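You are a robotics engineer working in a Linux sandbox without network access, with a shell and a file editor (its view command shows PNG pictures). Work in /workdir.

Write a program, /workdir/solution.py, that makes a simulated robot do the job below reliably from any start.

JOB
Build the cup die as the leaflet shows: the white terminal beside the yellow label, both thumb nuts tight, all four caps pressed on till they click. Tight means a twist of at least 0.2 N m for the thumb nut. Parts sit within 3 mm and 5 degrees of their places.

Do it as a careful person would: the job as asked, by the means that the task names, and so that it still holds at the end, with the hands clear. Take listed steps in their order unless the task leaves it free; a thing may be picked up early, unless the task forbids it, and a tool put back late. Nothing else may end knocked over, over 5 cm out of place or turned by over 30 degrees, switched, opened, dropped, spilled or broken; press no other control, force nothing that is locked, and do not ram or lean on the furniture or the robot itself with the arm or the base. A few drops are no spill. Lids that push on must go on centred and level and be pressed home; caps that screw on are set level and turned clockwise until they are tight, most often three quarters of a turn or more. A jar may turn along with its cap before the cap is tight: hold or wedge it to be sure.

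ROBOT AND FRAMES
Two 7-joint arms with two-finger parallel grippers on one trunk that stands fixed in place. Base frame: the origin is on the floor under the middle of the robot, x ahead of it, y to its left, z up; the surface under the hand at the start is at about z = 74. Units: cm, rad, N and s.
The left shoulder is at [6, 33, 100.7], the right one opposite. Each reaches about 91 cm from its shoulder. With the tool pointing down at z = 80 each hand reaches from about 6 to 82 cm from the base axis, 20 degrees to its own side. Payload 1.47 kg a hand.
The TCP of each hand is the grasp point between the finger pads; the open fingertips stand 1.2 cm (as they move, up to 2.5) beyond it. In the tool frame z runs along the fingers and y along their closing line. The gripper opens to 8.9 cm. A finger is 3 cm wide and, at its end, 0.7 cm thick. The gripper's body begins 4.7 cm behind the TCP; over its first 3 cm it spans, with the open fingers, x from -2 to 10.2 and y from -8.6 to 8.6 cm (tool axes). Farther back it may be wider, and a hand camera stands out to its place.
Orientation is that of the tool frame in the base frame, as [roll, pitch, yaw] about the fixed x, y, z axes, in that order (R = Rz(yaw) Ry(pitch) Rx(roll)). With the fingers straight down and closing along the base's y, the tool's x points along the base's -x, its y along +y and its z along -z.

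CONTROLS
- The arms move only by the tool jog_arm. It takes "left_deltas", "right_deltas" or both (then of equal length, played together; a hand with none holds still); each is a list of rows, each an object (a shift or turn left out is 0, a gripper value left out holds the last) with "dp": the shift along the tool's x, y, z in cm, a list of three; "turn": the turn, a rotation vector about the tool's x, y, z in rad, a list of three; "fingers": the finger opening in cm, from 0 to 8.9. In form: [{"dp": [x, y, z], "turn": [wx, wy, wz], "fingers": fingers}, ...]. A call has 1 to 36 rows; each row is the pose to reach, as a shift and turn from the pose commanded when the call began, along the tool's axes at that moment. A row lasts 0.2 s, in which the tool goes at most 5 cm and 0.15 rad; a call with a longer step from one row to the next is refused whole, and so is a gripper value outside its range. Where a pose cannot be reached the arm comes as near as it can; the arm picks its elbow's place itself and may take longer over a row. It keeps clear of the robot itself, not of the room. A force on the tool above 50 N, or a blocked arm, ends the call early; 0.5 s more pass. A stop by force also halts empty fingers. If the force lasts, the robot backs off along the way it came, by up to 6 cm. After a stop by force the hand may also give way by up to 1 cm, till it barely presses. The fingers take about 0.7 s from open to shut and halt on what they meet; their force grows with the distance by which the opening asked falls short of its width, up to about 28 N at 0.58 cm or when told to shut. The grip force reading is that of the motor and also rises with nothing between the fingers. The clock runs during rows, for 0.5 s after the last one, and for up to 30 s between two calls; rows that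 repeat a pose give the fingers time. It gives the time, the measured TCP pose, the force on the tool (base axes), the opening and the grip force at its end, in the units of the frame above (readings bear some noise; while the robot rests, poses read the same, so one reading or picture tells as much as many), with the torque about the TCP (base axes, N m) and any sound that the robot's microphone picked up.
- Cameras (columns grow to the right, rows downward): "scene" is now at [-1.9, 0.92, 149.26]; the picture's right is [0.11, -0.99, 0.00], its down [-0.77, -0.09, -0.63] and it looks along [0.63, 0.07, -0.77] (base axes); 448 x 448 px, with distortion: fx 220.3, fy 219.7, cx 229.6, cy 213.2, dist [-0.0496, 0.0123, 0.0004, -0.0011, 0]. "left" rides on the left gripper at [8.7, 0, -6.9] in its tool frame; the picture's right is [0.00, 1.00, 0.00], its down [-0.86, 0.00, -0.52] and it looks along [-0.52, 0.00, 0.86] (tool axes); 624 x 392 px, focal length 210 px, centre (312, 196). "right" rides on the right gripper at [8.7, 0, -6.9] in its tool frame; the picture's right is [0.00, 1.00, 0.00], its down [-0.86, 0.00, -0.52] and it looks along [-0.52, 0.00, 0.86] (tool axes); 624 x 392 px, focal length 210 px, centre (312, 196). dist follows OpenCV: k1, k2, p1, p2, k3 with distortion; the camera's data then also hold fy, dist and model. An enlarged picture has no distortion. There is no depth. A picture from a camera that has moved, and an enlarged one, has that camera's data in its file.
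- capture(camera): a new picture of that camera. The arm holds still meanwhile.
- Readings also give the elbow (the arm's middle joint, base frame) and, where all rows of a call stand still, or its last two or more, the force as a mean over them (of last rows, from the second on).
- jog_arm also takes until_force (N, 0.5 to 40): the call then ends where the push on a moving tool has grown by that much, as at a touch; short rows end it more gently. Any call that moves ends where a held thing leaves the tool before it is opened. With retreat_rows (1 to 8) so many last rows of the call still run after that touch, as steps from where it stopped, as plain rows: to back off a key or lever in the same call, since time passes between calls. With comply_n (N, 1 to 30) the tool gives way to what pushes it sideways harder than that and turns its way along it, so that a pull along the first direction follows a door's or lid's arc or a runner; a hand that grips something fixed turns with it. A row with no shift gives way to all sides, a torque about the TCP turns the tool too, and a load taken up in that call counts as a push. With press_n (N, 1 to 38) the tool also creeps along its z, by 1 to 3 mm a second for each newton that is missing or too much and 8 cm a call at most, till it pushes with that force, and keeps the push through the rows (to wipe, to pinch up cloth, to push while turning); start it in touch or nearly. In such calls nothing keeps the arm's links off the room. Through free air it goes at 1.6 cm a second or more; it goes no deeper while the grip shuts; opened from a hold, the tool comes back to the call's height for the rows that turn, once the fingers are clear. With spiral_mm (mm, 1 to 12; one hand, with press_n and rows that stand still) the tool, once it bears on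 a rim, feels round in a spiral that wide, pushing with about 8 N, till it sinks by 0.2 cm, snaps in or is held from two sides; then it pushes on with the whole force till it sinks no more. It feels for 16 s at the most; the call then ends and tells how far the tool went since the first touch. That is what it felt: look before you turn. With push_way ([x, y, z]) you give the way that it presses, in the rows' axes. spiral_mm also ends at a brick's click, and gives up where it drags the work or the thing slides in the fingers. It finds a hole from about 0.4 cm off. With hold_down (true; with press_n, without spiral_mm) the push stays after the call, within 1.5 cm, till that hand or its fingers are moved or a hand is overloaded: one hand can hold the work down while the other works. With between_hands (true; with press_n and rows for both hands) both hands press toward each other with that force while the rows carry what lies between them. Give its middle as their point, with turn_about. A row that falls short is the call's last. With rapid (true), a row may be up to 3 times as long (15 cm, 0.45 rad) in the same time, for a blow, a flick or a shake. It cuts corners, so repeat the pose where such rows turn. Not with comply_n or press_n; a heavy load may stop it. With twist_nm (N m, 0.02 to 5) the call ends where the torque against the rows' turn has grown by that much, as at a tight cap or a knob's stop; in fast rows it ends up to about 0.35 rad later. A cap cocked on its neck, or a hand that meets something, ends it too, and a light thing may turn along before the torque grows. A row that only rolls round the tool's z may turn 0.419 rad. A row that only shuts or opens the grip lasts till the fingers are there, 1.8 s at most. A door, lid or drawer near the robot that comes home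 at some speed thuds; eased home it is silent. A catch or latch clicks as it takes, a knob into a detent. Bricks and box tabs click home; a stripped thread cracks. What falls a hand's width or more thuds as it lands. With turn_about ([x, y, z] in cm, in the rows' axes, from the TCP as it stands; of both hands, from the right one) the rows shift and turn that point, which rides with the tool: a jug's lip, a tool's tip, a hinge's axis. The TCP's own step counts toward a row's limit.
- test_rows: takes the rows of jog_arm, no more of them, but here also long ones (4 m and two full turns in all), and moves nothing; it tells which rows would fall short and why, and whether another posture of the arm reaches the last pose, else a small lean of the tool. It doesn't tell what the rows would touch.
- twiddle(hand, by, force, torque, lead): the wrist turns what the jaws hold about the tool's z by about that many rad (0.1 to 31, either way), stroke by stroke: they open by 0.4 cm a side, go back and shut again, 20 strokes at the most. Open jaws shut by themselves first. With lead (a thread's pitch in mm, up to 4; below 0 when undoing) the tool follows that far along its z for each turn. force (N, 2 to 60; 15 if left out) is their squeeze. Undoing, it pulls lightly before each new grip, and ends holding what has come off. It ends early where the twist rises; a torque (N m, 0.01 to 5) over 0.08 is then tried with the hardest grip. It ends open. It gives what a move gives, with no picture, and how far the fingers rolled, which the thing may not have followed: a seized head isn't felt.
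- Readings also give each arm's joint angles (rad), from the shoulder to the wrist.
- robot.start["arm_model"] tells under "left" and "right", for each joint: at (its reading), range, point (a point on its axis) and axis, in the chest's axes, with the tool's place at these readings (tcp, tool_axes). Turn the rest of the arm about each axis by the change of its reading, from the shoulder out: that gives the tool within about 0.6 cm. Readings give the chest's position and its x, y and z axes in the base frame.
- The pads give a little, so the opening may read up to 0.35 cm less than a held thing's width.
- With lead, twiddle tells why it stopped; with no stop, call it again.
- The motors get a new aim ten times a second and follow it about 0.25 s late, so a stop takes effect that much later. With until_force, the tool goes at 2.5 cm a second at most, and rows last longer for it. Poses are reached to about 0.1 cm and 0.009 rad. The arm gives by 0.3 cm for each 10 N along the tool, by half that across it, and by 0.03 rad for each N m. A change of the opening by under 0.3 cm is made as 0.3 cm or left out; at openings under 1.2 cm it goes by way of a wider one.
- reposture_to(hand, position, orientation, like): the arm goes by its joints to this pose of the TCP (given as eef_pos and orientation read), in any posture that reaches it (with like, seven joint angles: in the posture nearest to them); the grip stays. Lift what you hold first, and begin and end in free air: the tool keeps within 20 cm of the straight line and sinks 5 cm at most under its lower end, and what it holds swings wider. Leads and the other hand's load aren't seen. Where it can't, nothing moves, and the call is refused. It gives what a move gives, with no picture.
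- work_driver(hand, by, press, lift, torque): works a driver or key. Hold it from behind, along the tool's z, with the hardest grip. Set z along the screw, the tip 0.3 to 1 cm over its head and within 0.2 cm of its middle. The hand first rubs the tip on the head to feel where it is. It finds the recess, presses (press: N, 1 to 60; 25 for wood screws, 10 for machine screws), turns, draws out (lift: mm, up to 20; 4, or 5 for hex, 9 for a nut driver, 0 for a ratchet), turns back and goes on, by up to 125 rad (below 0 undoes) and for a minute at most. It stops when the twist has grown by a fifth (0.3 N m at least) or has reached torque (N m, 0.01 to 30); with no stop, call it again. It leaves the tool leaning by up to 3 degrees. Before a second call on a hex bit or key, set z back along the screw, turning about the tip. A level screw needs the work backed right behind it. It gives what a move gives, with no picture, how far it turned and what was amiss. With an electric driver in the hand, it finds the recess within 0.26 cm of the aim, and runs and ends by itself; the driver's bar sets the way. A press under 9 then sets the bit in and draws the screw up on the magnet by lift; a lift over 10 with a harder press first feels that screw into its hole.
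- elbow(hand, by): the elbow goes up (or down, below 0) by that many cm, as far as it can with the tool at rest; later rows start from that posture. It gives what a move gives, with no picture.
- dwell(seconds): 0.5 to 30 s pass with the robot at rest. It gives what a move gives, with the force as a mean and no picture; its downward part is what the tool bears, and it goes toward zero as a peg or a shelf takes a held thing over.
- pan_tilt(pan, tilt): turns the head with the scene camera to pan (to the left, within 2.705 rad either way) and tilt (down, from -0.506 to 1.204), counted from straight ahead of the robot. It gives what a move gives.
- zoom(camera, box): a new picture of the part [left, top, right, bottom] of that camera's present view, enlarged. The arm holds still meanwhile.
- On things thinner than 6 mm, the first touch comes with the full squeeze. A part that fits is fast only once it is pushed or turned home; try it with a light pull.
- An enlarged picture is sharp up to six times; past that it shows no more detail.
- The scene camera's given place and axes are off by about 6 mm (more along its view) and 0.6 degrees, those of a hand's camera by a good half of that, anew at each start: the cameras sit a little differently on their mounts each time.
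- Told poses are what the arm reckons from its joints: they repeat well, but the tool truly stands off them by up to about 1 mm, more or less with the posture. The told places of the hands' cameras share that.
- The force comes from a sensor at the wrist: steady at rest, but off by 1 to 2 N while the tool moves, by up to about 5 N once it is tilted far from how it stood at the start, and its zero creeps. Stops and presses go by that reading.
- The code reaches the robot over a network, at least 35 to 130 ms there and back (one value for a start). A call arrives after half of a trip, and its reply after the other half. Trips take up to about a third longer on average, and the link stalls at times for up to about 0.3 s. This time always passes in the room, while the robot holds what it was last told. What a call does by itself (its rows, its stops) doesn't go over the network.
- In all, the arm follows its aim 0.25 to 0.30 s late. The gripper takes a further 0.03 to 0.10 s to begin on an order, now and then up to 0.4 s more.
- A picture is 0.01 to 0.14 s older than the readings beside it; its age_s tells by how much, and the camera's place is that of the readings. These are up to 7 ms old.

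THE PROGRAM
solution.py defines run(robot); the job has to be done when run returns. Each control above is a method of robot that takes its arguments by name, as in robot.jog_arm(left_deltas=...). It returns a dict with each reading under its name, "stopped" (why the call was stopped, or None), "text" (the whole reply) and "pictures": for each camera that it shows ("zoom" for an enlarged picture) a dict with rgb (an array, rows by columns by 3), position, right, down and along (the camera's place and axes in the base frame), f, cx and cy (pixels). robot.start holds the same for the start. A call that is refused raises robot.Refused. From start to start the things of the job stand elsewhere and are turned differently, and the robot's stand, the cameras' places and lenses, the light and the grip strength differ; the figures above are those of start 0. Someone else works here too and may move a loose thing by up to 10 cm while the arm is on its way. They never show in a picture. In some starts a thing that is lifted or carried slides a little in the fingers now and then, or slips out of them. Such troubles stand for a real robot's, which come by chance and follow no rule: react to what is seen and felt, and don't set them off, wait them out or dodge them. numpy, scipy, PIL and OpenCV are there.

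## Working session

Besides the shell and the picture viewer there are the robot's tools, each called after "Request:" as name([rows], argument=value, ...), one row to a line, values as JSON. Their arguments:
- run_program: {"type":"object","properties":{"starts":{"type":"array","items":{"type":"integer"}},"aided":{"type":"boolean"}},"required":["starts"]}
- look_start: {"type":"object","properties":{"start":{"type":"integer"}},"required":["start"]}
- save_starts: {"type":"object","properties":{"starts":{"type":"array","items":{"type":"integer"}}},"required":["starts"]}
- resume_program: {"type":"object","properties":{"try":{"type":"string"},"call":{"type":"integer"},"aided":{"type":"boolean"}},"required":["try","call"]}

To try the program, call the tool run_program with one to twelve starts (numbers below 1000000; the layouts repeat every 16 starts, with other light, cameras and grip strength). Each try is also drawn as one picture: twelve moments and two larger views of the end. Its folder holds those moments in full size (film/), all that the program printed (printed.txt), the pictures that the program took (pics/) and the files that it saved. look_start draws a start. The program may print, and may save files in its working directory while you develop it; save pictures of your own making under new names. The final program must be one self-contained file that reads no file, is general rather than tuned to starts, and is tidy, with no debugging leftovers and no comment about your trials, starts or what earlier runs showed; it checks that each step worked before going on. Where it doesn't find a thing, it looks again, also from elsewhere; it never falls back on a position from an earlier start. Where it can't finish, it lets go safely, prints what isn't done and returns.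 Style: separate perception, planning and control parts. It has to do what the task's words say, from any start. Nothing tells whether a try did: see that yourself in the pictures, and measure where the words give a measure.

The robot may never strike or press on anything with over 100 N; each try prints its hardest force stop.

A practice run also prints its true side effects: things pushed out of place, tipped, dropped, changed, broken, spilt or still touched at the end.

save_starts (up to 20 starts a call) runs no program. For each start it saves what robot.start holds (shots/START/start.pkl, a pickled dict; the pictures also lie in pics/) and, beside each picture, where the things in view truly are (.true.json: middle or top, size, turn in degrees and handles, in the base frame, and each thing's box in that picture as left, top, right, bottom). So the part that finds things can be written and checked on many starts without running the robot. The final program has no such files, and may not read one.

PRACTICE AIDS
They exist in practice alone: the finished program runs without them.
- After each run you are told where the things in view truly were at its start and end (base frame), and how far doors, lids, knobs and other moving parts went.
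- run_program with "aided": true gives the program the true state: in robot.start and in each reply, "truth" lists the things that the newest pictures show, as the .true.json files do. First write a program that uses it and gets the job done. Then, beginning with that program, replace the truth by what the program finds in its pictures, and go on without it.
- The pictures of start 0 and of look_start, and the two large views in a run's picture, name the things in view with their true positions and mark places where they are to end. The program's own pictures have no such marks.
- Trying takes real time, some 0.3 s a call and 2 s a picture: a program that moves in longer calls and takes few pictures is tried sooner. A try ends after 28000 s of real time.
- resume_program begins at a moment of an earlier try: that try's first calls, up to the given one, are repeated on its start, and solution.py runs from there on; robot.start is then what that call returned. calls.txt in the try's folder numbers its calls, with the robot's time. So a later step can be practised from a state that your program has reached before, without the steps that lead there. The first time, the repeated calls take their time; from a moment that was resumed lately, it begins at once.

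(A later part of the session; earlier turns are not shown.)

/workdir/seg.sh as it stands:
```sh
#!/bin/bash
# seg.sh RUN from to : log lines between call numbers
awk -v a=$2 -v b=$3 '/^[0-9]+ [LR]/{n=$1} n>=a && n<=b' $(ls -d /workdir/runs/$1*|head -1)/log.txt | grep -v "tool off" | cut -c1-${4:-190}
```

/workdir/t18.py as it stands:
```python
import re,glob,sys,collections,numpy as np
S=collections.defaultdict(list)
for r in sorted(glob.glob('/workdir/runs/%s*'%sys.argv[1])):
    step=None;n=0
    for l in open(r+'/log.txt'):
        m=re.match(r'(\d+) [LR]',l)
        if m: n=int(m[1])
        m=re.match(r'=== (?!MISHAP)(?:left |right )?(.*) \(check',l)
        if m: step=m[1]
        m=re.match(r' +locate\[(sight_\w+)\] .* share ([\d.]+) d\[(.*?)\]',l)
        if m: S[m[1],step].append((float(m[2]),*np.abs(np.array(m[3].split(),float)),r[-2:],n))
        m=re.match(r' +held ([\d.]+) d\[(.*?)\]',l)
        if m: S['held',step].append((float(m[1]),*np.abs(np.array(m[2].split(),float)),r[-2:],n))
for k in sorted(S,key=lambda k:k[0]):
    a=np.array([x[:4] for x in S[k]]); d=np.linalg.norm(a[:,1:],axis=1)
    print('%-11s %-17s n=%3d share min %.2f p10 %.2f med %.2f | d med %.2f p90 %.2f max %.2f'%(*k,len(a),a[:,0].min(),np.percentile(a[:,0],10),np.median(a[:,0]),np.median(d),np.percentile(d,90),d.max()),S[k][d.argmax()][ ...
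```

Request:
run_program(starts=[64,66,68,69,71,72,73,78])

```text
start 64: the program ran to its end; ended at 1398 s after 511 calls; force stops 0; side effects: none; picture: runs/027_start64/film.png
truly, at the start (base frame, cm): insulating plate middle [40.0, 31.1, 75.1], turned -17.0 degrees; heater plate middle [59.4, 36.0, 75.8], turned -90.0 degrees; cavity block middle [68.7, 46.0, 76.3], turned 79.0 degrees; punch plate middle [74.5, 8.0, 75.8], turned -90.0 degrees; ejector plug middle [43.1, -7.2, 75.0], turned 165.0 degrees; cup punch middle [64.8, 22.4, 78.7], turned 134.0 degrees; draw ring middle [65.5, 3.5, 75.7], turned -90.0 degrees; guide pillar middle [73.5, -14.5, 80.7], turned -90.0 degrees; rubber spring middle [66.0, -13.5, 77.5], turned -90.0 degrees; ejector plug middle [49.5, -17.0, 76.2], turned -90.0 degrees; cup punch middle [65.5, 11.5, 78.7], turned -90.0 degrees; draw ring middle [65.5, -4.7, 75.7], turned -90.0 degrees; guide pillar middle [73.5, -21.5, 80.7], turned -90.0 degrees; rubber spring middle [75.9, -26.3, 77.5], turned -176.0 degrees; thumb nut middle [49.5, -22.5, 76.0], turned 90.0 degrees; punch cap middle [60.0, -9.6, 76.0], turned 60.0 degrees
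truly, at the end (base frame, cm): insulating plate middle [53.5, 8.1, 77.2], turned -90.0 degrees; heater plate middle [52.9, 8.0, 78.2], turned -90.0 degrees; cavity block middle [53.5, 8.0, 79.9], turned -90.0 degrees; punch plate middle [53.6, 7.9, 85.0], turned -90.0 degrees; ejector plug middle [53.5, 10.9, 78.6], turned 149.0 degrees; cup punch middle [53.5, 5.0, 83.1], turned 73.0 degrees; draw ring middle [53.6, 10.9, 81.5], turned -90.0 degrees; guide pillar middle [53.5, 20.4, 82.3], turned -59.0 degrees; rubber spring middle [53.5, 20.4, 82.1], turned -45.0 degrees; ejector plug middle [53.5, 5.0, 78.6], turned -90.0 degrees; cup punch middle [53.6, 10.8, 83.1], turned -150.0 degrees; draw ring middle [53.5, 5.1, 81.5], turned -135.0 degrees; guide pillar middle [53.5, -4.4, 82.3], turned -73.0 degrees; rubber spring middle [53.5, -4.5, 82.1], turned 139.0 degrees; thumb nut middle [53.5, 15.9, 81.8], turned 89.0 degrees; punch cap middle [53.6, 10.8, 86.5], turned 59.0 degrees
done 20 real 2696 0 mishaps

start 66: the program ran to its end; ended at 1379 s after 499 calls; force stops 0; side effects: none; picture: runs/027_start66/film.png
truly, at the start (base frame, cm): insulating plate middle [37.9, 34.8, 74.4], turned 103.0 degrees; heater plate middle [56.4, 44.1, 75.8], turned -116.0 degrees; cavity block middle [68.7, 44.5, 76.3], turned -82.0 degrees; punch plate middle [74.5, 8.0, 75.8], turned -90.0 degrees; ejector plug middle [42.6, 0.9, 75.0], turned -12.0 degrees; cup punch middle [56.8, 26.8, 78.7], turned -173.0 degrees; draw ring middle [65.5, 3.5, 75.7], turned -90.0 degrees; guide pillar middle [73.5, -14.5, 80.7], turned -90.0 degrees; rubber spring middle [66.0, -13.5, 77.5], turned -90.0 degrees; ejector plug middle [49.5, -17.0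, 76.2], turned -90.0 degrees; cup punch middle [40.0, 12.8, 77.5], turned 74.0 degrees; draw ring middle [65.5, -4.7, 75.7], turned -90.0 degrees; guide pillar middle [73.5, -21.5, 80.7], turned -90.0 degrees; rubber spring middle [75.3, -26.1, 77.5], turned 172.0 degrees; thumb nut middle [49.5, -22.5, 76.0], turned 90.0 degrees; punch cap middle [57.5, -11.5, 76.0], turned 90.0 degrees
truly, at the end (base frame, cm): insulating plate middle [53.6, 8.0, 77.2], turned 90.0 degrees; heater plate middle [52.9, 8.1, 78.2], turned -90.0 degrees; cavity block middle [53.6, 8.0, 79.9], turned -90.0 degrees; punch plate middle [53.6, 8.0, 85.0], turned -90.0 degrees; ejector plug middle [53.5, 10.9, 78.6], turned -41.0 degrees; cup punch middle [53.6, 5.2, 83.1], turned 82.0 degrees; draw ring middle [53.6, 10.9, 81.5], turned -105.0 degrees; rubber spring middle [53.6, 20.4, 82.1], turned -44.0 degrees; ejector plug middle [53.5, 5.1, 78.6], turned -92.0 degrees; cup punch middle [53.6, 10.9, 83.1], turned 105.0 degrees; draw ring middle [53.6, 5.1, 81.5], turned -135.0 degrees; guide pillar middle [53.5, -4.4, 82.3], turned -73.0 degrees; rubber spring middle [53.5, -4.4, 82.1], turned 128.0 degrees; thumb nut middle [53.5, 15.9, 81.8], turned 98.0 degrees; punch cap middle [53.6, 10.9, 86.5], turned -135.0 degrees; pillar cap middle [53.5, 20.4, 87.4], turned 90.0 degrees
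done 20 real 2577 0 mishaps

start 68: the program ran to its end; ended at 1649 s after 619 calls; force stops 0; side effects: none; picture: runs/027_start68/film.png
truly, at the start (base frame, cm): insulating plate middle [43.5, 31.3, 75.3], turned 45.0 degrees; heater plate middle [59.4, 31.0, 75.8], turned -90.0 degrees; cavity block middle [74.5, 37.5, 76.3], turned -51.0 degrees; punch plate middle [74.5, 3.0, 75.8], turned -90.0 degrees; ejector plug middle [40.0, -14.3, 75.0], turned -62.0 degrees; cup punch middle [41.2, 2.8, 77.5], turned -88.0 degrees; draw ring middle [65.5, -1.5, 75.7], turned -90.0 degrees; guide pillar middle [73.5, -19.5, 80.7], turned -90.0 degrees; rubber spring middle [66.0, -18.5, 77.5], turned -90.0 degrees; ejector plug middle [49.5, -22.0, 76.2], turned -90.0 degrees; cup punch middle [40.2, 9.8, 77.5], turned 169.0 degrees; draw ring middle [65.5, -9.7, 75.7], turned -90.0 degrees; guide pillar middle [73.5, -26.5, 80.7], turned -90.0 degrees; rubber spring middle [79.6, -33.8, 76.3], turned -2.0 degrees; thumb nut middle [49.5, -27.5, 76.0], turned 90.0 degrees; punch cap middle [59.7, -15.2, 76.0], turned -20.0 degrees
truly, at the end (base frame, cm): insulating plate middle [53.5, 3.0, 77.2], turned 90.0 degrees; heater plate middle [52.9, 3.0, 78.2], turned -90.0 degrees; cavity block middle [53.5, 3.0, 79.9], turned 90.0 degrees; punch plate middle [53.5, 3.1, 85.0], turned -90.0 degrees; ejector plug middle [53.6, 5.9, 78.6], turned -76.0 degrees; cup punch middle [53.6, 6.0, 83.1], turned -70.0 degrees; draw ring middle [53.7, 6.0, 81.5], turned -75.0 degrees; rubber spring middle [53.5, 15.5, 82.1], turned -30.0 degrees; ejector plug middle [53.5, 0.1, 78.6], turned -90.0 degrees; cup punch middle [53.6, 0.2, 83.1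], turned -178.0 degrees; draw ring middle [53.5, 0.2, 81.5], turned -62.0 degrees; guide pillar middle [53.5, -9.4, 82.3], turned -90.0 degrees; rubber spring middle [53.5, -9.3, 82.1], turned 58.0 degrees; thumb nut middle [53.6, 10.9, 81.8], turned 60.0 degrees; punch cap middle [53.6, 6.0, 86.5], turned -20.0 degrees; pillar cap middle [53.6, 15.4, 87.4], turned 90.0 degrees
done 20 real 3192 1 mishaps

start 69: the program ran to its end; ended at 1390 s after 511 calls; force stops 0; side effects: none; picture: runs/027_start69/film.png
truly, at the start (base frame, cm): insulating plate middle [38.3, 15.0, 74.4], turned 98.0 degrees; heater plate middle [59.4, 21.0, 75.8], turned -90.0 degrees; cavity block middle [75.1, 28.0, 76.3], turned 71.0 degrees; punch plate middle [74.5, -7.0, 75.8], turned -90.0 degrees; ejector plug middle [53.4, -26.2, 76.2], turned -3.0 degrees; cup punch middle [65.5, 4.0, 78.7], turned -90.0 degrees; draw ring middle [65.5, -11.5, 75.7], turned -90.0 degrees; guide pillar middle [73.5, -29.5, 80.7], turned -90.0 degrees; rubber spring middle [42.6, -20.0, 76.3], turned -96.0 degrees; ejector plug middle [49.5, -32.0, 76.2], turned -90.0 degrees; cup punch middle [41.2, -13.1, 77.5], turned 93.0 degrees; draw ring middle [65.5, -19.7, 75.7], turned -90.0 degrees; guide pillar middle [73.5, -36.5, 80.7], turned -90.0 degrees; rubber spring middle [79.9, -39.5, 76.3], turned 143.0 degrees; thumb nut middle [49.5, -37.5, 76.0], turned 90.0 degrees; punch cap middle [61.1, -24.8, 76.0], turned -5.0 degrees
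truly, at the end (base frame, cm): insulating plate middle [53.5, -7.0, 77.2], turned 90.0 degrees; heater plate middle [52.9, -7.0, 78.2], turned -90.0 degrees; cavity block middle [53.5, -7.0, 79.9], turned -90.0 degrees; punch plate middle [53.6, -7.0, 85.0], turned -90.0 degrees; ejector plug middle [53.5, -4.1, 78.6], turned 56.0 degrees; cup punch middle [53.6, -4.2, 83.1], turned -44.0 degrees; draw ring middle [53.6, -4.1, 81.5], turned -90.0 degrees; guide pillar middle [53.5, 5.4, 82.3], turned -75.0 degrees; rubber spring middle [53.5, 5.4, 82.1], turned -67.0 degrees; ejector plug middle [53.5, -9.9, 78.6], turned -90.0 degrees; cup punch middle [53.5, -9.9, 83.1], turned 109.0 degrees; draw ring middle [53.5, -9.8, 81.5], turned -45.0 degrees; guide pillar middle [53.5, -19.4, 82.3], turned -74.0 degrees; rubber spring middle [53.5, -19.4, 82.1], turned -159.0 degrees; thumb nut middle [53.5, 0.9, 81.8], turned 107.0 degrees; punch cap middle [53.6, -4.2, 86.5], turned 10.0 degrees
done 20 real 2619 0 mishaps

start 71: the program ran to its end; ended at 1454 s after 547 calls; force stops 0; side effects: none; picture: runs/027_start71/film.png
truly, at the start (base frame, cm): insulating plate middle [45.6, 26.9, 75.5], turned -67.0 degrees; heater plate middle [59.4, 26.0, 75.8], turned -90.0 degrees; cavity block middle [77.3, 31.6, 76.3], turned -35.0 degrees; punch plate middle [74.5, -2.0, 75.8], turned -90.0 degrees; ejector plug middle [40.5, -0.8, 75.0], turned -8.0 degrees; cup punch middle [65.5, 12.4, 78.7], turned 107.0 degrees; draw ring middle [65.5, -6.5, 75.7], turned -90.0 degrees; guide pillar middle [73.5, -24.5, 80.7], turned -90.0 degrees; rubber spring middle [66.0, -23.5, 77.5], turned -90.0 degrees; ejector plug middle [49.5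, -27.0, 76.2], turned -90.0 degrees; cup punch middle [65.5, 1.5, 78.7], turned -90.0 degrees; draw ring middle [65.5, -14.7, 75.7], turned -90.0 degrees; guide pillar middle [73.5, -31.5, 80.7], turned -90.0 degrees; rubber spring middle [74.3, -35.7, 77.5], turned -2.0 degrees; thumb nut middle [49.5, -32.5, 76.0], turned 90.0 degrees; punch cap middle [60.2, -19.6, 76.0], turned 41.0 degrees
truly, at the end (base frame, cm): insulating plate middle [53.6, -2.0, 77.2], turned -90.0 degrees; heater plate middle [53.0, -2.1, 78.2], turned -90.0 degrees; cavity block middle [53.6, -2.0, 79.9], turned -90.0 degrees; punch plate middle [53.6, -1.9, 85.0], turned 90.0 degrees; ejector plug middle [53.6, 0.9, 78.6], turned -25.0 degrees; cup punch middle [53.6, -4.9, 83.1], turned 47.0 degrees; draw ring middle [53.6, 0.8, 81.5], turned -95.0 degrees; guide pillar middle [53.6, 10.4, 82.3], turned -74.0 degrees; rubber spring middle [53.6, 10.4, 82.1], turned -45.0 degrees; ejector plug middle [53.6, -4.9, 78.6], turned -90.0 degrees; cup punch middle [53.6, 0.9, 83.1], turned -46.0 degrees; draw ring middle [53.6, -4.8, 81.5], turned -60.0 degrees; guide pillar middle [53.6, -14.4, 82.3], turned -76.0 degrees; rubber spring middle [53.6, -14.4, 82.1], turned 13.0 degrees; thumb nut middle [53.6, 5.9, 81.8], turned 89.0 degrees; punch cap middle [53.6, 0.9, 86.5], turned 129.0 degrees
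done 20 real 3015 0 mishaps

start 72: the program ran to its end; ended at 1368 s after 512 calls; force stops 0; side effects: none; picture: runs/027_start72/film.png
truly, at the start (base frame, cm): insulating plate middle [49.8, 29.1, 75.4], turned 130.0 degrees; heater plate middle [64.4, 31.0, 75.8], turned -90.0 degrees; cavity block middle [74.5, 31.0, 76.3], turned -90.0 degrees; punch plate middle [79.5, 3.0, 75.8], turned -90.0 degrees; ejector plug middle [46.1, -15.5, 75.0], turned 127.0 degrees; cup punch middle [45.2, 10.2, 77.5], turned -47.0 degrees; draw ring middle [70.5, -1.5, 75.7], turned -90.0 degrees; guide pillar middle [78.5, -19.5, 80.7], turned -90.0 degrees; rubber spring middle [71.0, -18.5, 77.5], turned -90.0 degrees; ejector plug middle [54.5, -22.0, 76.2], turned -90.0 degrees; cup punch middle [67.0, 15.6, 78.7], turned -144.0 degrees; draw ring middle [70.5, -9.7, 75.7], turned -90.0 degrees; guide pillar middle [78.5, -26.5, 80.7], turned -90.0 degrees; rubber spring middle [80.5, -34.8, 77.5], turned -58.0 degrees; thumb nut middle [54.5, -27.5, 76.0], turned 90.0 degrees; punch cap middle [59.0, -16.5, 76.0], turned 103.0 degrees
truly, at the end (base frame, cm): insulating plate middle [58.5, 3.0, 77.2], turned 90.0 degrees; heater plate middle [58.0, 3.0, 78.2], turned -90.0 degrees; cavity block middle [58.6, 3.0, 79.9], turned -90.0 degrees; punch plate middle [58.6, 2.9, 85.0], turned -90.0 degrees; ejector plug middle [58.5, 5.9, 78.6], turned 143.0 degrees; cup punch middle [58.5, 0.1, 83.1], turned -91.0 degrees; draw ring middle [58.6, 5.8, 81.5], turned -105.0 degrees; guide pillar middle [58.5, 15.4, 82.3], turned -74.0 degrees; rubber spring middle [58.6, 15.4, 82.1], turned -45.0 degrees; ejector plug middle [58.5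, 0.1, 78.6], turned -90.0 degrees; cup punch middle [58.7, 5.8, 83.1], turned 157.0 degrees; draw ring middle [58.6, 0.0, 81.5], turned -46.0 degrees; guide pillar middle [58.5, -9.4, 82.3], turned -90.0 degrees; rubber spring middle [58.5, -9.5, 82.1], turned 2.0 degrees; thumb nut middle [58.5, 10.9, 81.8], turned 90.0 degrees; punch cap middle [58.7, 5.8, 86.5], turned 118.0 degrees
done 20 real 2570 0 mishaps

start 73: the program ran to its end; ended at 1650 s after 585 calls; force stops 0; side effects: none; picture: runs/027_start73/film.png
truly, at the start (base frame, cm): insulating plate middle [50.5, 31.0, 75.6], turned -90.0 degrees; heater plate middle [59.4, 31.0, 75.8], turned -90.0 degrees; cavity block middle [71.4, 35.1, 76.3], turned 67.0 degrees; punch plate middle [74.5, 3.0, 75.8], turned -90.0 degrees; ejector plug middle [40.4, -3.0, 75.0], turned 81.0 degrees; cup punch middle [43.1, 21.4, 77.5], turned 5.0 degrees; draw ring middle [65.5, -1.5, 75.7], turned -90.0 degrees; guide pillar middle [73.5, -19.5, 80.7], turned -90.0 degrees; rubber spring middle [55.5, -15.9, 77.5], turned -92.0 degrees; ejector plug middle [49.5, -22.0, 76.2], turned -90.0 degrees; cup punch middle [65.5, 6.5, 78.7], turned -90.0 degrees; draw ring middle [35.0, -10.8, 74.5], turned -82.0 degrees; guide pillar middle [73.5, -26.5, 80.7], turned -90.0 degrees; rubber spring middle [68.4, -17.5, 77.5], turned -129.0 degrees; thumb nut middle [49.5, -27.5, 76.0], turned 90.0 degrees; punch cap middle [60.4, -15.9, 76.0], turned 155.0 degrees
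truly, at the end (base frame, cm): insulating plate middle [53.5, 3.0, 77.2], turned -90.0 degrees; heater plate middle [52.9, 3.0, 78.2], turned -90.0 degrees; cavity block middle [53.5, 3.0, 79.9], turned 90.0 degrees; punch plate middle [53.5, 3.0, 85.0], turned -90.0 degrees; ejector plug middle [53.5, 5.9, 78.6], turned 81.0 degrees; cup punch middle [53.5, 0.1, 83.1], turned -53.0 degrees; draw ring middle [53.6, 5.9, 81.5], turned -121.0 degrees; rubber spring middle [53.5, 15.4, 82.1], turned -77.0 degrees; ejector plug middle [53.4, 0.1, 78.6], turned -104.0 degrees; cup punch middle [53.6, 5.9, 83.1], turned -133.0 degrees; draw ring middle [53.5, 0.1, 81.5], turned -82.0 degrees; guide pillar middle [53.5, -9.3, 82.3], turned -90.0 degrees; rubber spring middle [53.5, -9.3, 82.1], turned -70.0 degrees; thumb nut middle [53.5, 10.9, 81.8], turned 106.0 degrees; punch cap middle [53.6, 5.9, 86.5], turned -131.0 degrees; pillar cap middle [53.5, 15.5, 87.4], turned 75.0 degrees
done 20 real 2983 1 mishaps

start 78: the program ran to its end; ended at 1568 s after 540 calls; force stops 0; side effects: none; picture: runs/027_start78/film.png
truly, at the start (base frame, cm): insulating plate middle [48.0, 31.1, 75.6], turned 95.0 degrees; heater plate middle [58.2, 35.4, 75.8], turned -103.0 degrees; cavity block middle [69.5, 31.0, 76.3], turned -90.0 degrees; punch plate middle [75.8, 4.0, 75.8], turned -91.0 degrees; ejector plug middle [46.4, -16.8, 76.2], turned -179.0 degrees; cup punch middle [41.2, 6.9, 77.5], turned 18.0 degrees; draw ring middle [65.5, -1.5, 75.7], turned -90.0 degrees; guide pillar middle [73.5, -19.5, 80.7], turned -90.0 degrees; rubber spring middle [66.0, -18.5, 77.5], turned -90.0 degrees; ejector plug middle [49.5, -22.0,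 76.2], turned -90.0 degrees; cup punch middle [65.5, 6.5, 78.7], turned -90.0 degrees; draw ring middle [65.5, -9.7, 75.7], turned -90.0 degrees; guide pillar middle [73.5, -26.5, 80.7], turned -90.0 degrees; rubber spring middle [77.5, -35.4, 77.5], turned 120.0 degrees; thumb nut middle [49.5, -27.5, 76.0], turned 90.0 degrees; punch cap middle [55.1, -15.0, 76.0], turned 133.0 degrees
truly, at the end (base frame, cm): insulating plate middle [53.5, 3.1, 77.2], turned 90.0 degrees; heater plate middle [52.9, 3.0, 78.2], turned -91.0 degrees; cavity block middle [53.5, 3.0, 79.9], turned -90.0 degrees; punch plate middle [53.6, 2.9, 85.0], turned -90.0 degrees; ejector plug middle [53.5, 5.9, 78.6], turned -179.0 degrees; cup punch middle [53.6, 0.1, 83.1], turned -11.0 degrees; draw ring middle [53.6, 5.9, 81.5], turned -105.0 degrees; guide pillar middle [53.6, 15.4, 82.3], turned -75.0 degrees; rubber spring middle [53.5, 15.4, 82.1], turned -44.0 degrees; ejector plug middle [53.5, 0.1, 78.6], turned -76.0 degrees; cup punch middle [53.6, 5.9, 83.1], turned -134.0 degrees; draw ring middle [53.6, 0.0, 81.5], turned -45.0 degrees; guide pillar middle [53.5, -9.4, 82.3], turned -90.0 degrees; rubber spring middle [53.5, -9.4, 82.1], turned -175.0 degrees; thumb nut middle [53.5, 10.9, 81.8], turned 85.0 degrees; punch cap middle [53.6, 5.9, 86.5], turned 148.0 degrees
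done 20 real 3162 1 mishaps
```

```bash
cd /workdir; for r in runs/027*; do echo $r; grep -h "MISHAP\|PRINT [A-Z]" $r/log.txt | cut -c1-170; done; python t18.py 027; ls runs/027_start64
```

```text
runs/027_start64
PRINT The cup die is built.
runs/027_start66
PRINT The cup die is built.
runs/027_start68
=== MISHAP left rubber spring: the right hand didn't get to its goal (it fell short) (checkpoint 437, real 2510s)
PRINT The cup die is built.
runs/027_start69
PRINT The cup die is built.
runs/027_start71
PRINT The cup die is built.
runs/027_start72
PRINT The cup die is built.
runs/027_start73
=== MISHAP right ejector plug: the left hand didn't get to its goal (stopped in row 8 (left hand): the held thing left the tool; the commanded pose is now the measured on
PRINT The cup die is built.
runs/027_start78
=== MISHAP left thumb nut: it doesn't get tight (checkpoint 227, real 1775s)
PRINT The cup die is built.
held        insulating plate  n= 24 share min 0.74 p10 0.82 med 0.92 | d med 0.06 p90 0.15 max 0.19 ('68', 100) ('73', 70)
held        heater plate      n= 25 share min 0.80 p10 0.82 med 0.89 | d med 0.04 p90 0.22 max 0.93 ('71', 84) ('73', 106)
held        ejector plug      n= 49 share min 0.80 p10 0.92 med 0.97 | d med 0.12 p90 0.16 max 0.19 ('73', 193) ('73', 126)
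held        cavity block      n= 24 share min 0.80 p10 0.82 med 0.89 | d med 0.07 p90 0.09 max 0.47 ('71', 210) ('73', 233)
held        thumb nut         n= 48 share min 0.88 p10 0.92 med 0.97 | d med 0.05 p90 0.09 max 0.12 ('68', 236) ('68', 238)
held        cup punch         n= 48 share min 0.74 p10 0.79 med 0.85 | d med 0.10 p90 0.17 max 0.24 ('68', 318) ('73', 343)
held        draw ring         n= 48 share min 0.84 p10 0.89 med 0.93 | d med 0.07 p90 0.11 max 0.19 ('66', 270) ('73', 355)
held        guide pillar      n= 49 share min 0.70 p10 0.76 med 0.82 | d med 0.05 p90 0.08 max 0.23 ('68', 402) ('68', 378)
held        rubber spring     n= 52 share min 0.50 p10 0.86 med 0.92 | d med 0.11 p90 0.23 max 0.26 ('66', 344) ('68', 428)
held        punch plate       n= 26 share min 0.68 p10 0.89 med 0.93 | d med 0.07 p90 0.22 max 0.33 ('72', 382) ('72', 382)
held        pillar cap        n= 48 share min 0.79 p10 0.82 med 0.91 | d med 0.09 p90 0.14 max 0.17 ('68', 542) ('68', 520)
held        punch cap         n= 48 share min 0.58 p10 0.77 med 0.90 | d med 0.06 p90 0.12 max 0.15 ('71', 529) ('64', 462)
sight_die   insulating plate  n= 16 share min 0.64 p10 0.66 med 0.75 | d med 0.10 p90 0.21 max 0.30 ('71', 61) ('73', 84)
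sight_die   heater plate      n= 16 share min 0.60 p10 0.67 med 0.76 | d med 0.07 p90 0.14 max 0.18 ('73', 106) ('73', 106)
sight_die   ejector plug      n= 50 share min 0.42 p10 0.67 med 0.87 | d med 0.04 p90 0.11 max 0.32 ('68', 135) ('73', 152)
sight_die   cavity block      n= 16 share min 0.66 p10 0.67 med 0.76 | d med 0.08 p90 0.20 max 0.33 ('68', 215) ('73', 233)
sight_die   thumb nut         n= 50 share min 0.70 p10 0.74 med 0.88 | d med 0.06 p90 0.15 max 0.27 ('73', 284) ('68', 263)
sight_die   cup punch         n= 32 share min 0.69 p10 0.74 med 0.83 | d med 0.06 p90 0.18 max 0.34 ('73', 311) ('68', 324)
sight_die   draw ring         n= 32 share min 0.68 p10 0.72 med 0.83 | d med 0.03 p90 0.12 max 0.26 ('71', 328) ('73', 363)
sight_die   guide pillar      n= 32 share min 0.55 p10 0.66 med 0.79 | d med 0.04 p90 0.16 max 0.32 ('68', 402) ('68', 380)
sight_die   rubber spring     n= 35 share min 0.60 p10 0.67 med 0.85 | d med 0.06 p90 0.18 max 0.21 ('72', 348) ('68', 460)
sight_die   punch plate       n= 16 share min 0.56 p10 0.60 med 0.69 | d med 0.08 p90 0.21 max 0.44 ('69', 405) ('68', 505)
sight_die   pillar cap        n= 48 share min 0.67 p10 0.74 med 0.85 | d med 0.05 p90 0.22 max 0.38 ('69', 415) ('68', 518)
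sight_die   punch cap         n= 48 share min 0.68 p10 0.74 med 0.87 | d med 0.04 p90 0.14 max 0.28 ('68', 595) ('68', 605)
sight_die   None              n=  1 share min 0.77 p10 0.77 med 0.77 | d med 0.03 p90 0.03 max 0.03 ('68', 79) ('68', 79)
sight_part  insulating plate  n=  9 share min 0.84 p10 0.85 med 0.86 | d med 0.12 p90 0.26 max 0.30 ('69', 73) ('64', 71)
sight_part  heater plate      n=  8 share min 0.79 p10 0.80 med 0.85 | d med 0.11 p90 0.18 max 0.22 ('73', 114) ('73', 114)
sight_part  ejector plug      n= 47 share min 0.79 p10 0.85 med 0.97 | d med 0.08 p90 0.26 max 0.76 ('69', 152) ('78', 167)
sight_part  cavity block      n=  8 share min 0.71 p10 0.76 med 0.82 | d med 0.07 p90 0.11 max 0.12 ('71', 228) ('73', 247)
sight_part  thumb nut         n= 49 share min 0.38 p10 0.93 med 0.96 | d med 0.11 p90 0.67 max 0.70 ('78', 206) ('71', 248)
sight_part  cup punch         n= 17 share min 0.76 p10 0.78 med 0.82 | d med 0.15 p90 0.22 max 0.28 ('68', 308) ('73', 347)
sight_part  draw ring         n= 18 share min 0.90 p10 0.93 med 0.94 | d med 0.15 p90 0.24 max 0.33 ('68', 344) ('73', 379)
sight_part  guide pillar      n= 19 share min 0.66 p10 0.79 med 0.91 | d med 0.21 p90 0.25 max 0.27 ('64', 341) ('68', 392)
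sight_part  rubber spring     n= 16 share min 0.90 p10 0.94 med 0.96 | d med 0.27 p90 0.37 max 0.47 ('68', 484) ('68', 467)
sight_part  punch plate       n=  8 share min 0.73 p10 0.79 med 0.90 | d med 0.10 p90 0.19 max 0.23 ('73', 471) ('69', 405)
sight_part  pillar cap        n= 55 share min 0.72 p10 0.82 med 0.93 | d med 0.15 p90 0.23 max 0.26 ('69', 458) ('64', 414)
sight_part  punch cap         n= 44 share min 0.71 p10 0.86 med 0.92 | d med 0.10 p90 0.19 max 0.22 ('68', 575) ('68', 585)
sight_seat  insulating plate  n=  8 share min 0.66 p10 0.69 med 0.82 | d med 0.00 p90 0.02 max 0.03 ('68', 100) ('73', 72)
sight_seat  heater plate      n=  8 share min 0.66 p10 0.71 med 0.81 | d med 0.02 p90 0.06 max 0.08 ('68', 117) ('73', 106)
sight_seat  ejector plug      n= 16 share min 0.54 p10 0.80 med 0.94 | d med 0.02 p90 0.08 max 0.11 ('73', 124) ('73', 124)
sight_seat  cavity block      n=  8 share min 0.49 p10 0.64 med 0.74 | d med 0.04 p90 0.06 max 0.06 ('78', 177) ('73', 233)
sight_seat  thumb nut         n= 16 share min 0.71 p10 0.77 med 0.87 | d med 0.02 p90 0.05 max 0.09 ('66', 186) ('68', 263)
sight_seat  cup punch         n= 16 share min 0.78 p10 0.81 med 0.90 | d med 0.01 p90 0.06 max 0.08 ('68', 318) ('68', 302)
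sight_seat  draw ring         n= 16 share min 0.77 p10 0.78 med 0.85 | d med 0.05 p90 0.06 max 0.10 ('71', 344) ('68', 334)
sight_seat  guide pillar      n= 16 share min 0.62 p10 0.63 med 0.71 | d med 0.04 p90 0.07 max 0.22 ('68', 380) ('69', 321)
sight_seat  rubber spring     n= 17 share min 0.80 p10 0.83 med 0.85 | d med 0.08 p90 0.17 max 0.22 ('68', 477) ('64', 351)
sight_seat  punch plate       n=  8 share min 0.07 p10 0.17 med 0.34 | d med 0.05 p90 0.09 max 0.09 ('68', 496) ('64', 388)
sight_seat  pillar cap        n= 16 share min 0.74 p10 0.81 med 0.91 | d med 0.04 p90 0.06 max 0.09 ('72', 413) ('64', 408)
sight_seat  punch cap         n= 16 share min 0.33 p10 0.36 med 0.39 | d med 0.06 p90 0.11 max 0.15 ('68', 595) ('71', 500)
calls.txt
ck
film
film.png
log.txt
o
pics
printed.txt
solution.py
```

View /workdir/runs/027_start68/film.png

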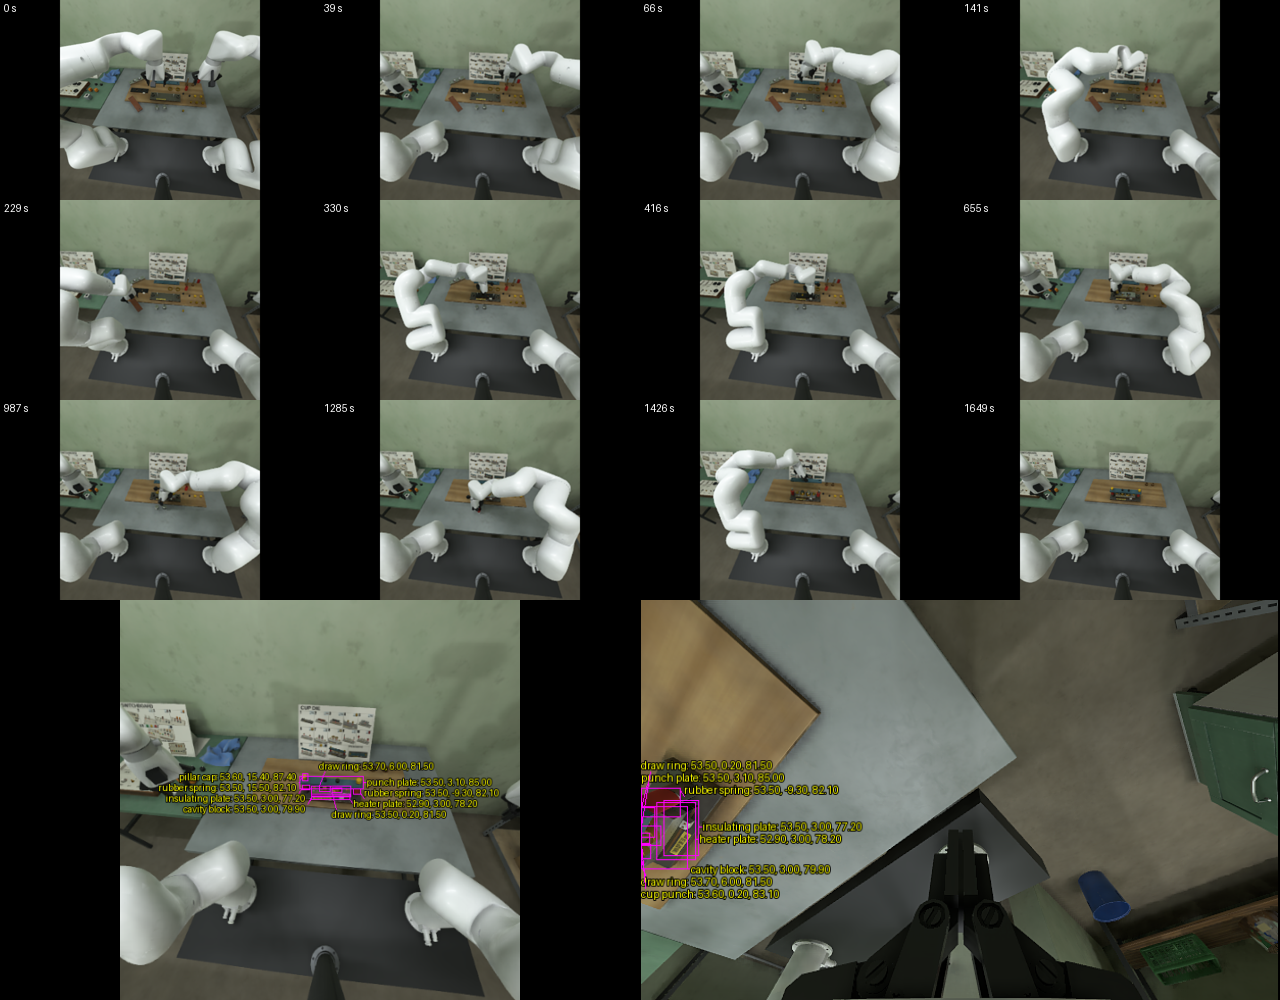

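```bash
cd /workdir && ls && wc -l src/* && cat final.py && ./seg.sh 027_start78 195 260 | head -150
```

```text
Kleft.pkl
b1.py
b2.py
coll.py
dev.py
dev0.py
dims.py
dims2.py
dims3.py
e1.py
e10.py
e11.py
e2.py
e3.py
e4.py
e5.py
e6.py
e7.py
e8.py
e9.py
ed.py
final.py
hooks.py
kin0.py
kin1.py
lay.py
lg.sh
mk.py
mont.py
off.py
ortho.py
pics
runs
seg.sh
shots
solution.py
src
src_old1
src_old2
src_old3
src_old4
src_old5
start0
t0.py
t1.py
t10.py
t11.py
t12.py
t13.py
t14.py
t15.py
t16.py
t17.py
t18.py
t19.py
t2.py
t20.py
t21.py
t22.py
t23.py
t24.py
t25.py
t26.py
t3.py
t4.py
t5.py
t6.py
t7.py
t8.py
t9.py
v
   114 src/a_geom.py
   173 src/b_shape.py
   182 src/c_parts.py
   356 src/d_view.py
   277 src/e_world.py
    59 src/f_kin.py
   324 src/g_plan.py
   172 src/h_hand.py
   488 src/i_job.py
  2145 total
"""writes the final solution.py from src, without the dev prints"""
import glob,re
src='\n\n'.join(open(f).read().strip('\n')+'\n' for f in sorted(glob.glob('/workdir/src/*.py')))
src,n=re.subn(r'\n +print\("(gap|pressed)[^\n]*','',src)
open('/workdir/solution.py','w').write(src); compile(src,'solution','exec'); print(n,'dev prints removed;',src.count('\n'),'lines')
196 R 3r p[49.57 -27.5 79.73] F[0.2 -0.3 0.8] w4.08
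197 R 4r until_=5 p[49.6 -27.5 78.19] F[0.4 -0.5 0.9] w4.08
198 R 1r f0.0 p[49.6 -27.51 78.2 ] F[0.4 -0.6 1. ] w2.68
   held 0.99 d[-0.01 0. 0.01] turn[-0. -0.1 0. ]
   plan_put p[53.61 10.95 83.96] head -165 tilt 0 c1.0 0.1s
200 R 30r p[53.54 11.05 87.67] F[0.2 -0.3 0.3] w2.68
   held 0.99 d[-0.03 -0. 0.02] turn[-0. -0.2 0. ]
   locate[sight_die] die share 0.94 d[-0.09 0.02 -0. ] turn[-0. -0. 0.3]
   locate[sight_seat] die base share 0.92 d[0.01 -0. -0. ] turn[-0. -0. 0.]
202 R 4r p[53.53 11.07 85.91] F[0.1 -0.4 0.5] w2.68
   held 0.99 d[-0.02 0. 0.01] turn[-0. -0.1 0. ]
204 R 9r until_=3 p[53.52 11.01 84.74] F[-0.1 -0.7 1.2] w2.68 STOP 9: touch
PRINT gap 0.76 [-0.2 -0.3 0.7 0.05 -0.04 0.01]
205 R 1r f3.5 p[53.52 11.01 84.74] F[-0.3 -0.6 1.1] w3.40
206 R 4r p[53.54 10.99 87. ] F[0. -0.7 1. ] w3.40
   locate[sight_die] die share 0.93 d[0.01 -0.06 -0. ] turn[-0. -0. -0.2]
   locate[sight_part] thumb nut share 0.96 d[-0.05 0.02 0.7 ] turn[-0. 0.4 0. ]
   locate[sight_part] thumb nut share 0.97 d[-0.01 0.03 -0. ] turn[0.1 0.2 0. ]
   part [-0.03 -0.01 0.75]
208 R 1r f3.8 p[53.55 10.98 86.98] F[0.2 -0.8 0.9] w3.80
209 R 7r p[53.42 11.07 86.55] F[-0.3 -0.4 1.3] w3.80
210 R 8r until_=5 p[53.5 11.02 84.8 ] F[0.1 -0.6 1.4] w3.80
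211 R twiddle by=15.7 lead=1.25 torque=0.3 p[53.46 11.02 84.43] F[-0.2 -0.5 0.7] w4.12 | fingers rolled: 15.708 / strokes: 7
212 R twiddle by=15.7 lead=1.25 torque=0.3 p[53.43 11.02 84.02] F[0.1 -0.4 0.6] w4.12 | fingers rolled: 15.708 / strokes: 7
213 R twiddle by=15.7 lead=1.25 torque=0.3 p[53.41 10.99 83.89] F[-0.4 -0.4 1.2] w4.04 STOP the twist at the wrist rose to the torque asked for | fingers rolled: 6.475 / strokes: 5
214 R twiddle by=6.3 torque=0.3 p[53.48 11.02 83.94] F[-0.2 -0.7 0.6] w4.00 | fingers rolled: 6.301 / strokes: 6
215 R twiddle by=6.3 torque=0.3 p[53.46 11.01 83.95] F[-0.1 -0.5 0.8] w4.04 STOP the twist at the wrist rose to the torque asked for | fingers rolled: 0.367 / strokes: 2
216 R twiddle by=6.3 torque=0.3 p[53.45 10.99 83.95] F[0.2 -0.6 0.5] w4.00 | fingers rolled: 6.301 / strokes: 7
217 R twiddle by=6.3 torque=0.3 p[53.45 10.99 83.9 ] F[-0.2 -0.4 0.4] w4.04 STOP the twist at the wrist rose to the torque asked for | fingers rolled: 5.428 / strokes: 7
218 R 27r f8.9 p[52. 11.29 97.42] F[0.4 -0.7 0.7] w8.88
220 R 14r f8.9 p[55.59 4.41 92.63] F[0.3 -0.9 0.3] w8.88
222 R 14r f8.9 p[51.76 9.42 98.29] F[0.5 -0.5 0.8] w8.88
224 R 14r f8.9 p[46.9 13.6 88.98] F[-0.1 -0.4 0.3] w8.88
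226 R 14r f8.9 p[53.64 9.44 97.48] F[0.1 -0.7 0.4] w8.88
   search thumb nut [53.43 10.93 81.74] lean 1 21.0s
   scrutinise thumb nut True 36s
=== MISHAP left thumb nut: it doesn't get tight (checkpoint 227, real 1775s)
PRINT left thumb nut: it doesn't get tight
228 R 4r until_=15 p[53.68 9.46 98.45] F[0.3 -0.4 0.7] w8.88
229 R 19r p[49.74 11.05 92.74] F[0.1 -0.3 0.7] w8.88
230 R 19r f8.9 p[46.06 12.6 102.74] F[0. -0.5 0.4] w8.88
232 R 14r f8.9 p[56.09 2.66 99.36] F[0. -0.6 0.7] w8.88
234 R 14r f8.9 p[53.9 11.35 104.84] F[-0.1 -0.6 0.5] w8.88
236 R 14r f8.9 p[44.15 14.9 95.51] F[-0.1 -1.1 0.3] w8.88
238 R 14r f8.9 p[54.49 3.49 102.87] F[-0.3 -0.3 -0.1] w8.88
   locate[sight_die] die share 0.77 d[-0.04 0.03 -0. ] turn[0. -0. -0.]
   review missing [] 8s
=== left thumb nut (checkpoint 239, real 1810s)
240 R 16r f8.9 p[50.59 10.94 94.37] F[0.1 -0.7 0.3] w8.88
   locate[sight_die] die share 0.95 d[0.01 0. -0. ] turn[-0. -0. -0.]
   locate[sight_part] thumb nut share 0.93 d[0.02 0. 0.08] turn[0.2 0.1 -0. ]
   part [-0. 0.02 0.08]
242 R 1r f3.8 p[50.59 10.94 94.38] F[0. -0.7 0.3] w3.84
243 R 9r p[53.47 10.98 85.9 ] F[0. -0.3 0.6] w3.84
244 R 8r until_=5 p[53.49 11.02 84.16] F[-0.1 -0.4 0.5] w3.84
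245 R twiddle by=15.7 lead=1.25 torque=0.3 p[53.47 10.99 84.16] F[0. -0.8 0. ] w4.04 STOP the twist at the wrist rose to the torque asked for | fingers rolled: 0.367 / strokes: 2
246 R twiddle by=6.3 torque=0.3 p[53.48 10.99 84.15] F[0. -0.8 0.1] w3.96 STOP the twist at the wrist rose to the torque asked for | fingers rolled: 0.017 / strokes: 2
247 R 4r p[53.43 11.02 87.03] F[0.1 -0.7 0. ] w3.96
   locate[sight_die] die share 0.90 d[0.05 -0. -0. ] turn[0. -0. 0.2]
   locate[sight_part] thumb nut share 0.96 d[0.01 -0.01 -0.01] turn[-0.1 0.1 0. ]
   part [0.01 0.01 -0.01]
=== right thumb nut (checkpoint 248, real 1872s)
   plan_pick right cost 1.0 direct True p[49.48 -33.43 78.19] head 180 tilt -0 hold [0. 0. 3.03] 0.6s
249 R 20r f8.9 p[49.7 -33.43 83.3 ] F[0.1 -0.6 0.2] w8.88
   refine thumb nut merit 0.98 at [49.49 -33.49 75.96] lean 0.1
251 R 5r f4.0 p[49.57 -33.44 79.82] F[-0.2 -0.6 0.5] w4.00
   refine thumb nut merit 0.98 at [49.49 -33.5 75.96] lean 0.0
253 R 3r p[49.54 -33.38 79.71] F[-0.3 -0.7 0.6] w4.00
254 R 4r until_=5 p[49.53 -33.41 78.23] F[-0.2 -0.9 0.6] w4.00
255 R 1r f0.0 p[49.52 -33.41 78.24] F[-0.3 -0.6 0.7] w2.68
   held 0.99 d[-0.02 0. 0.01] turn[-0. -0.4 0. ]
   plan_put p[53.51 -4.87 83.99] head -165 tilt 0 c1.0 0.1s
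257 R 25r p[53.49 -4.8 87.68] F[-0.4 -1. 0.2] w2.68
   held 0.96 d[-0.03 -0. 0.03] turn[-0. -0.2 0. ]
   locate[sight_die] die share 0.91 d[-0.01 -0.03 -0. ] turn[0. 0. -0.3]
   locate[sight_seat] die base share 0.86 d[-0. 0.01 -0. ] turn[0. 0. -0.]
259 R 4r p[53.48 -4.8 85.99] F[0.2 -1. 0. ] w2.68
   held 0.97 d[-0.02 0. 0.02] turn[-0. -0.2 0. ]
```

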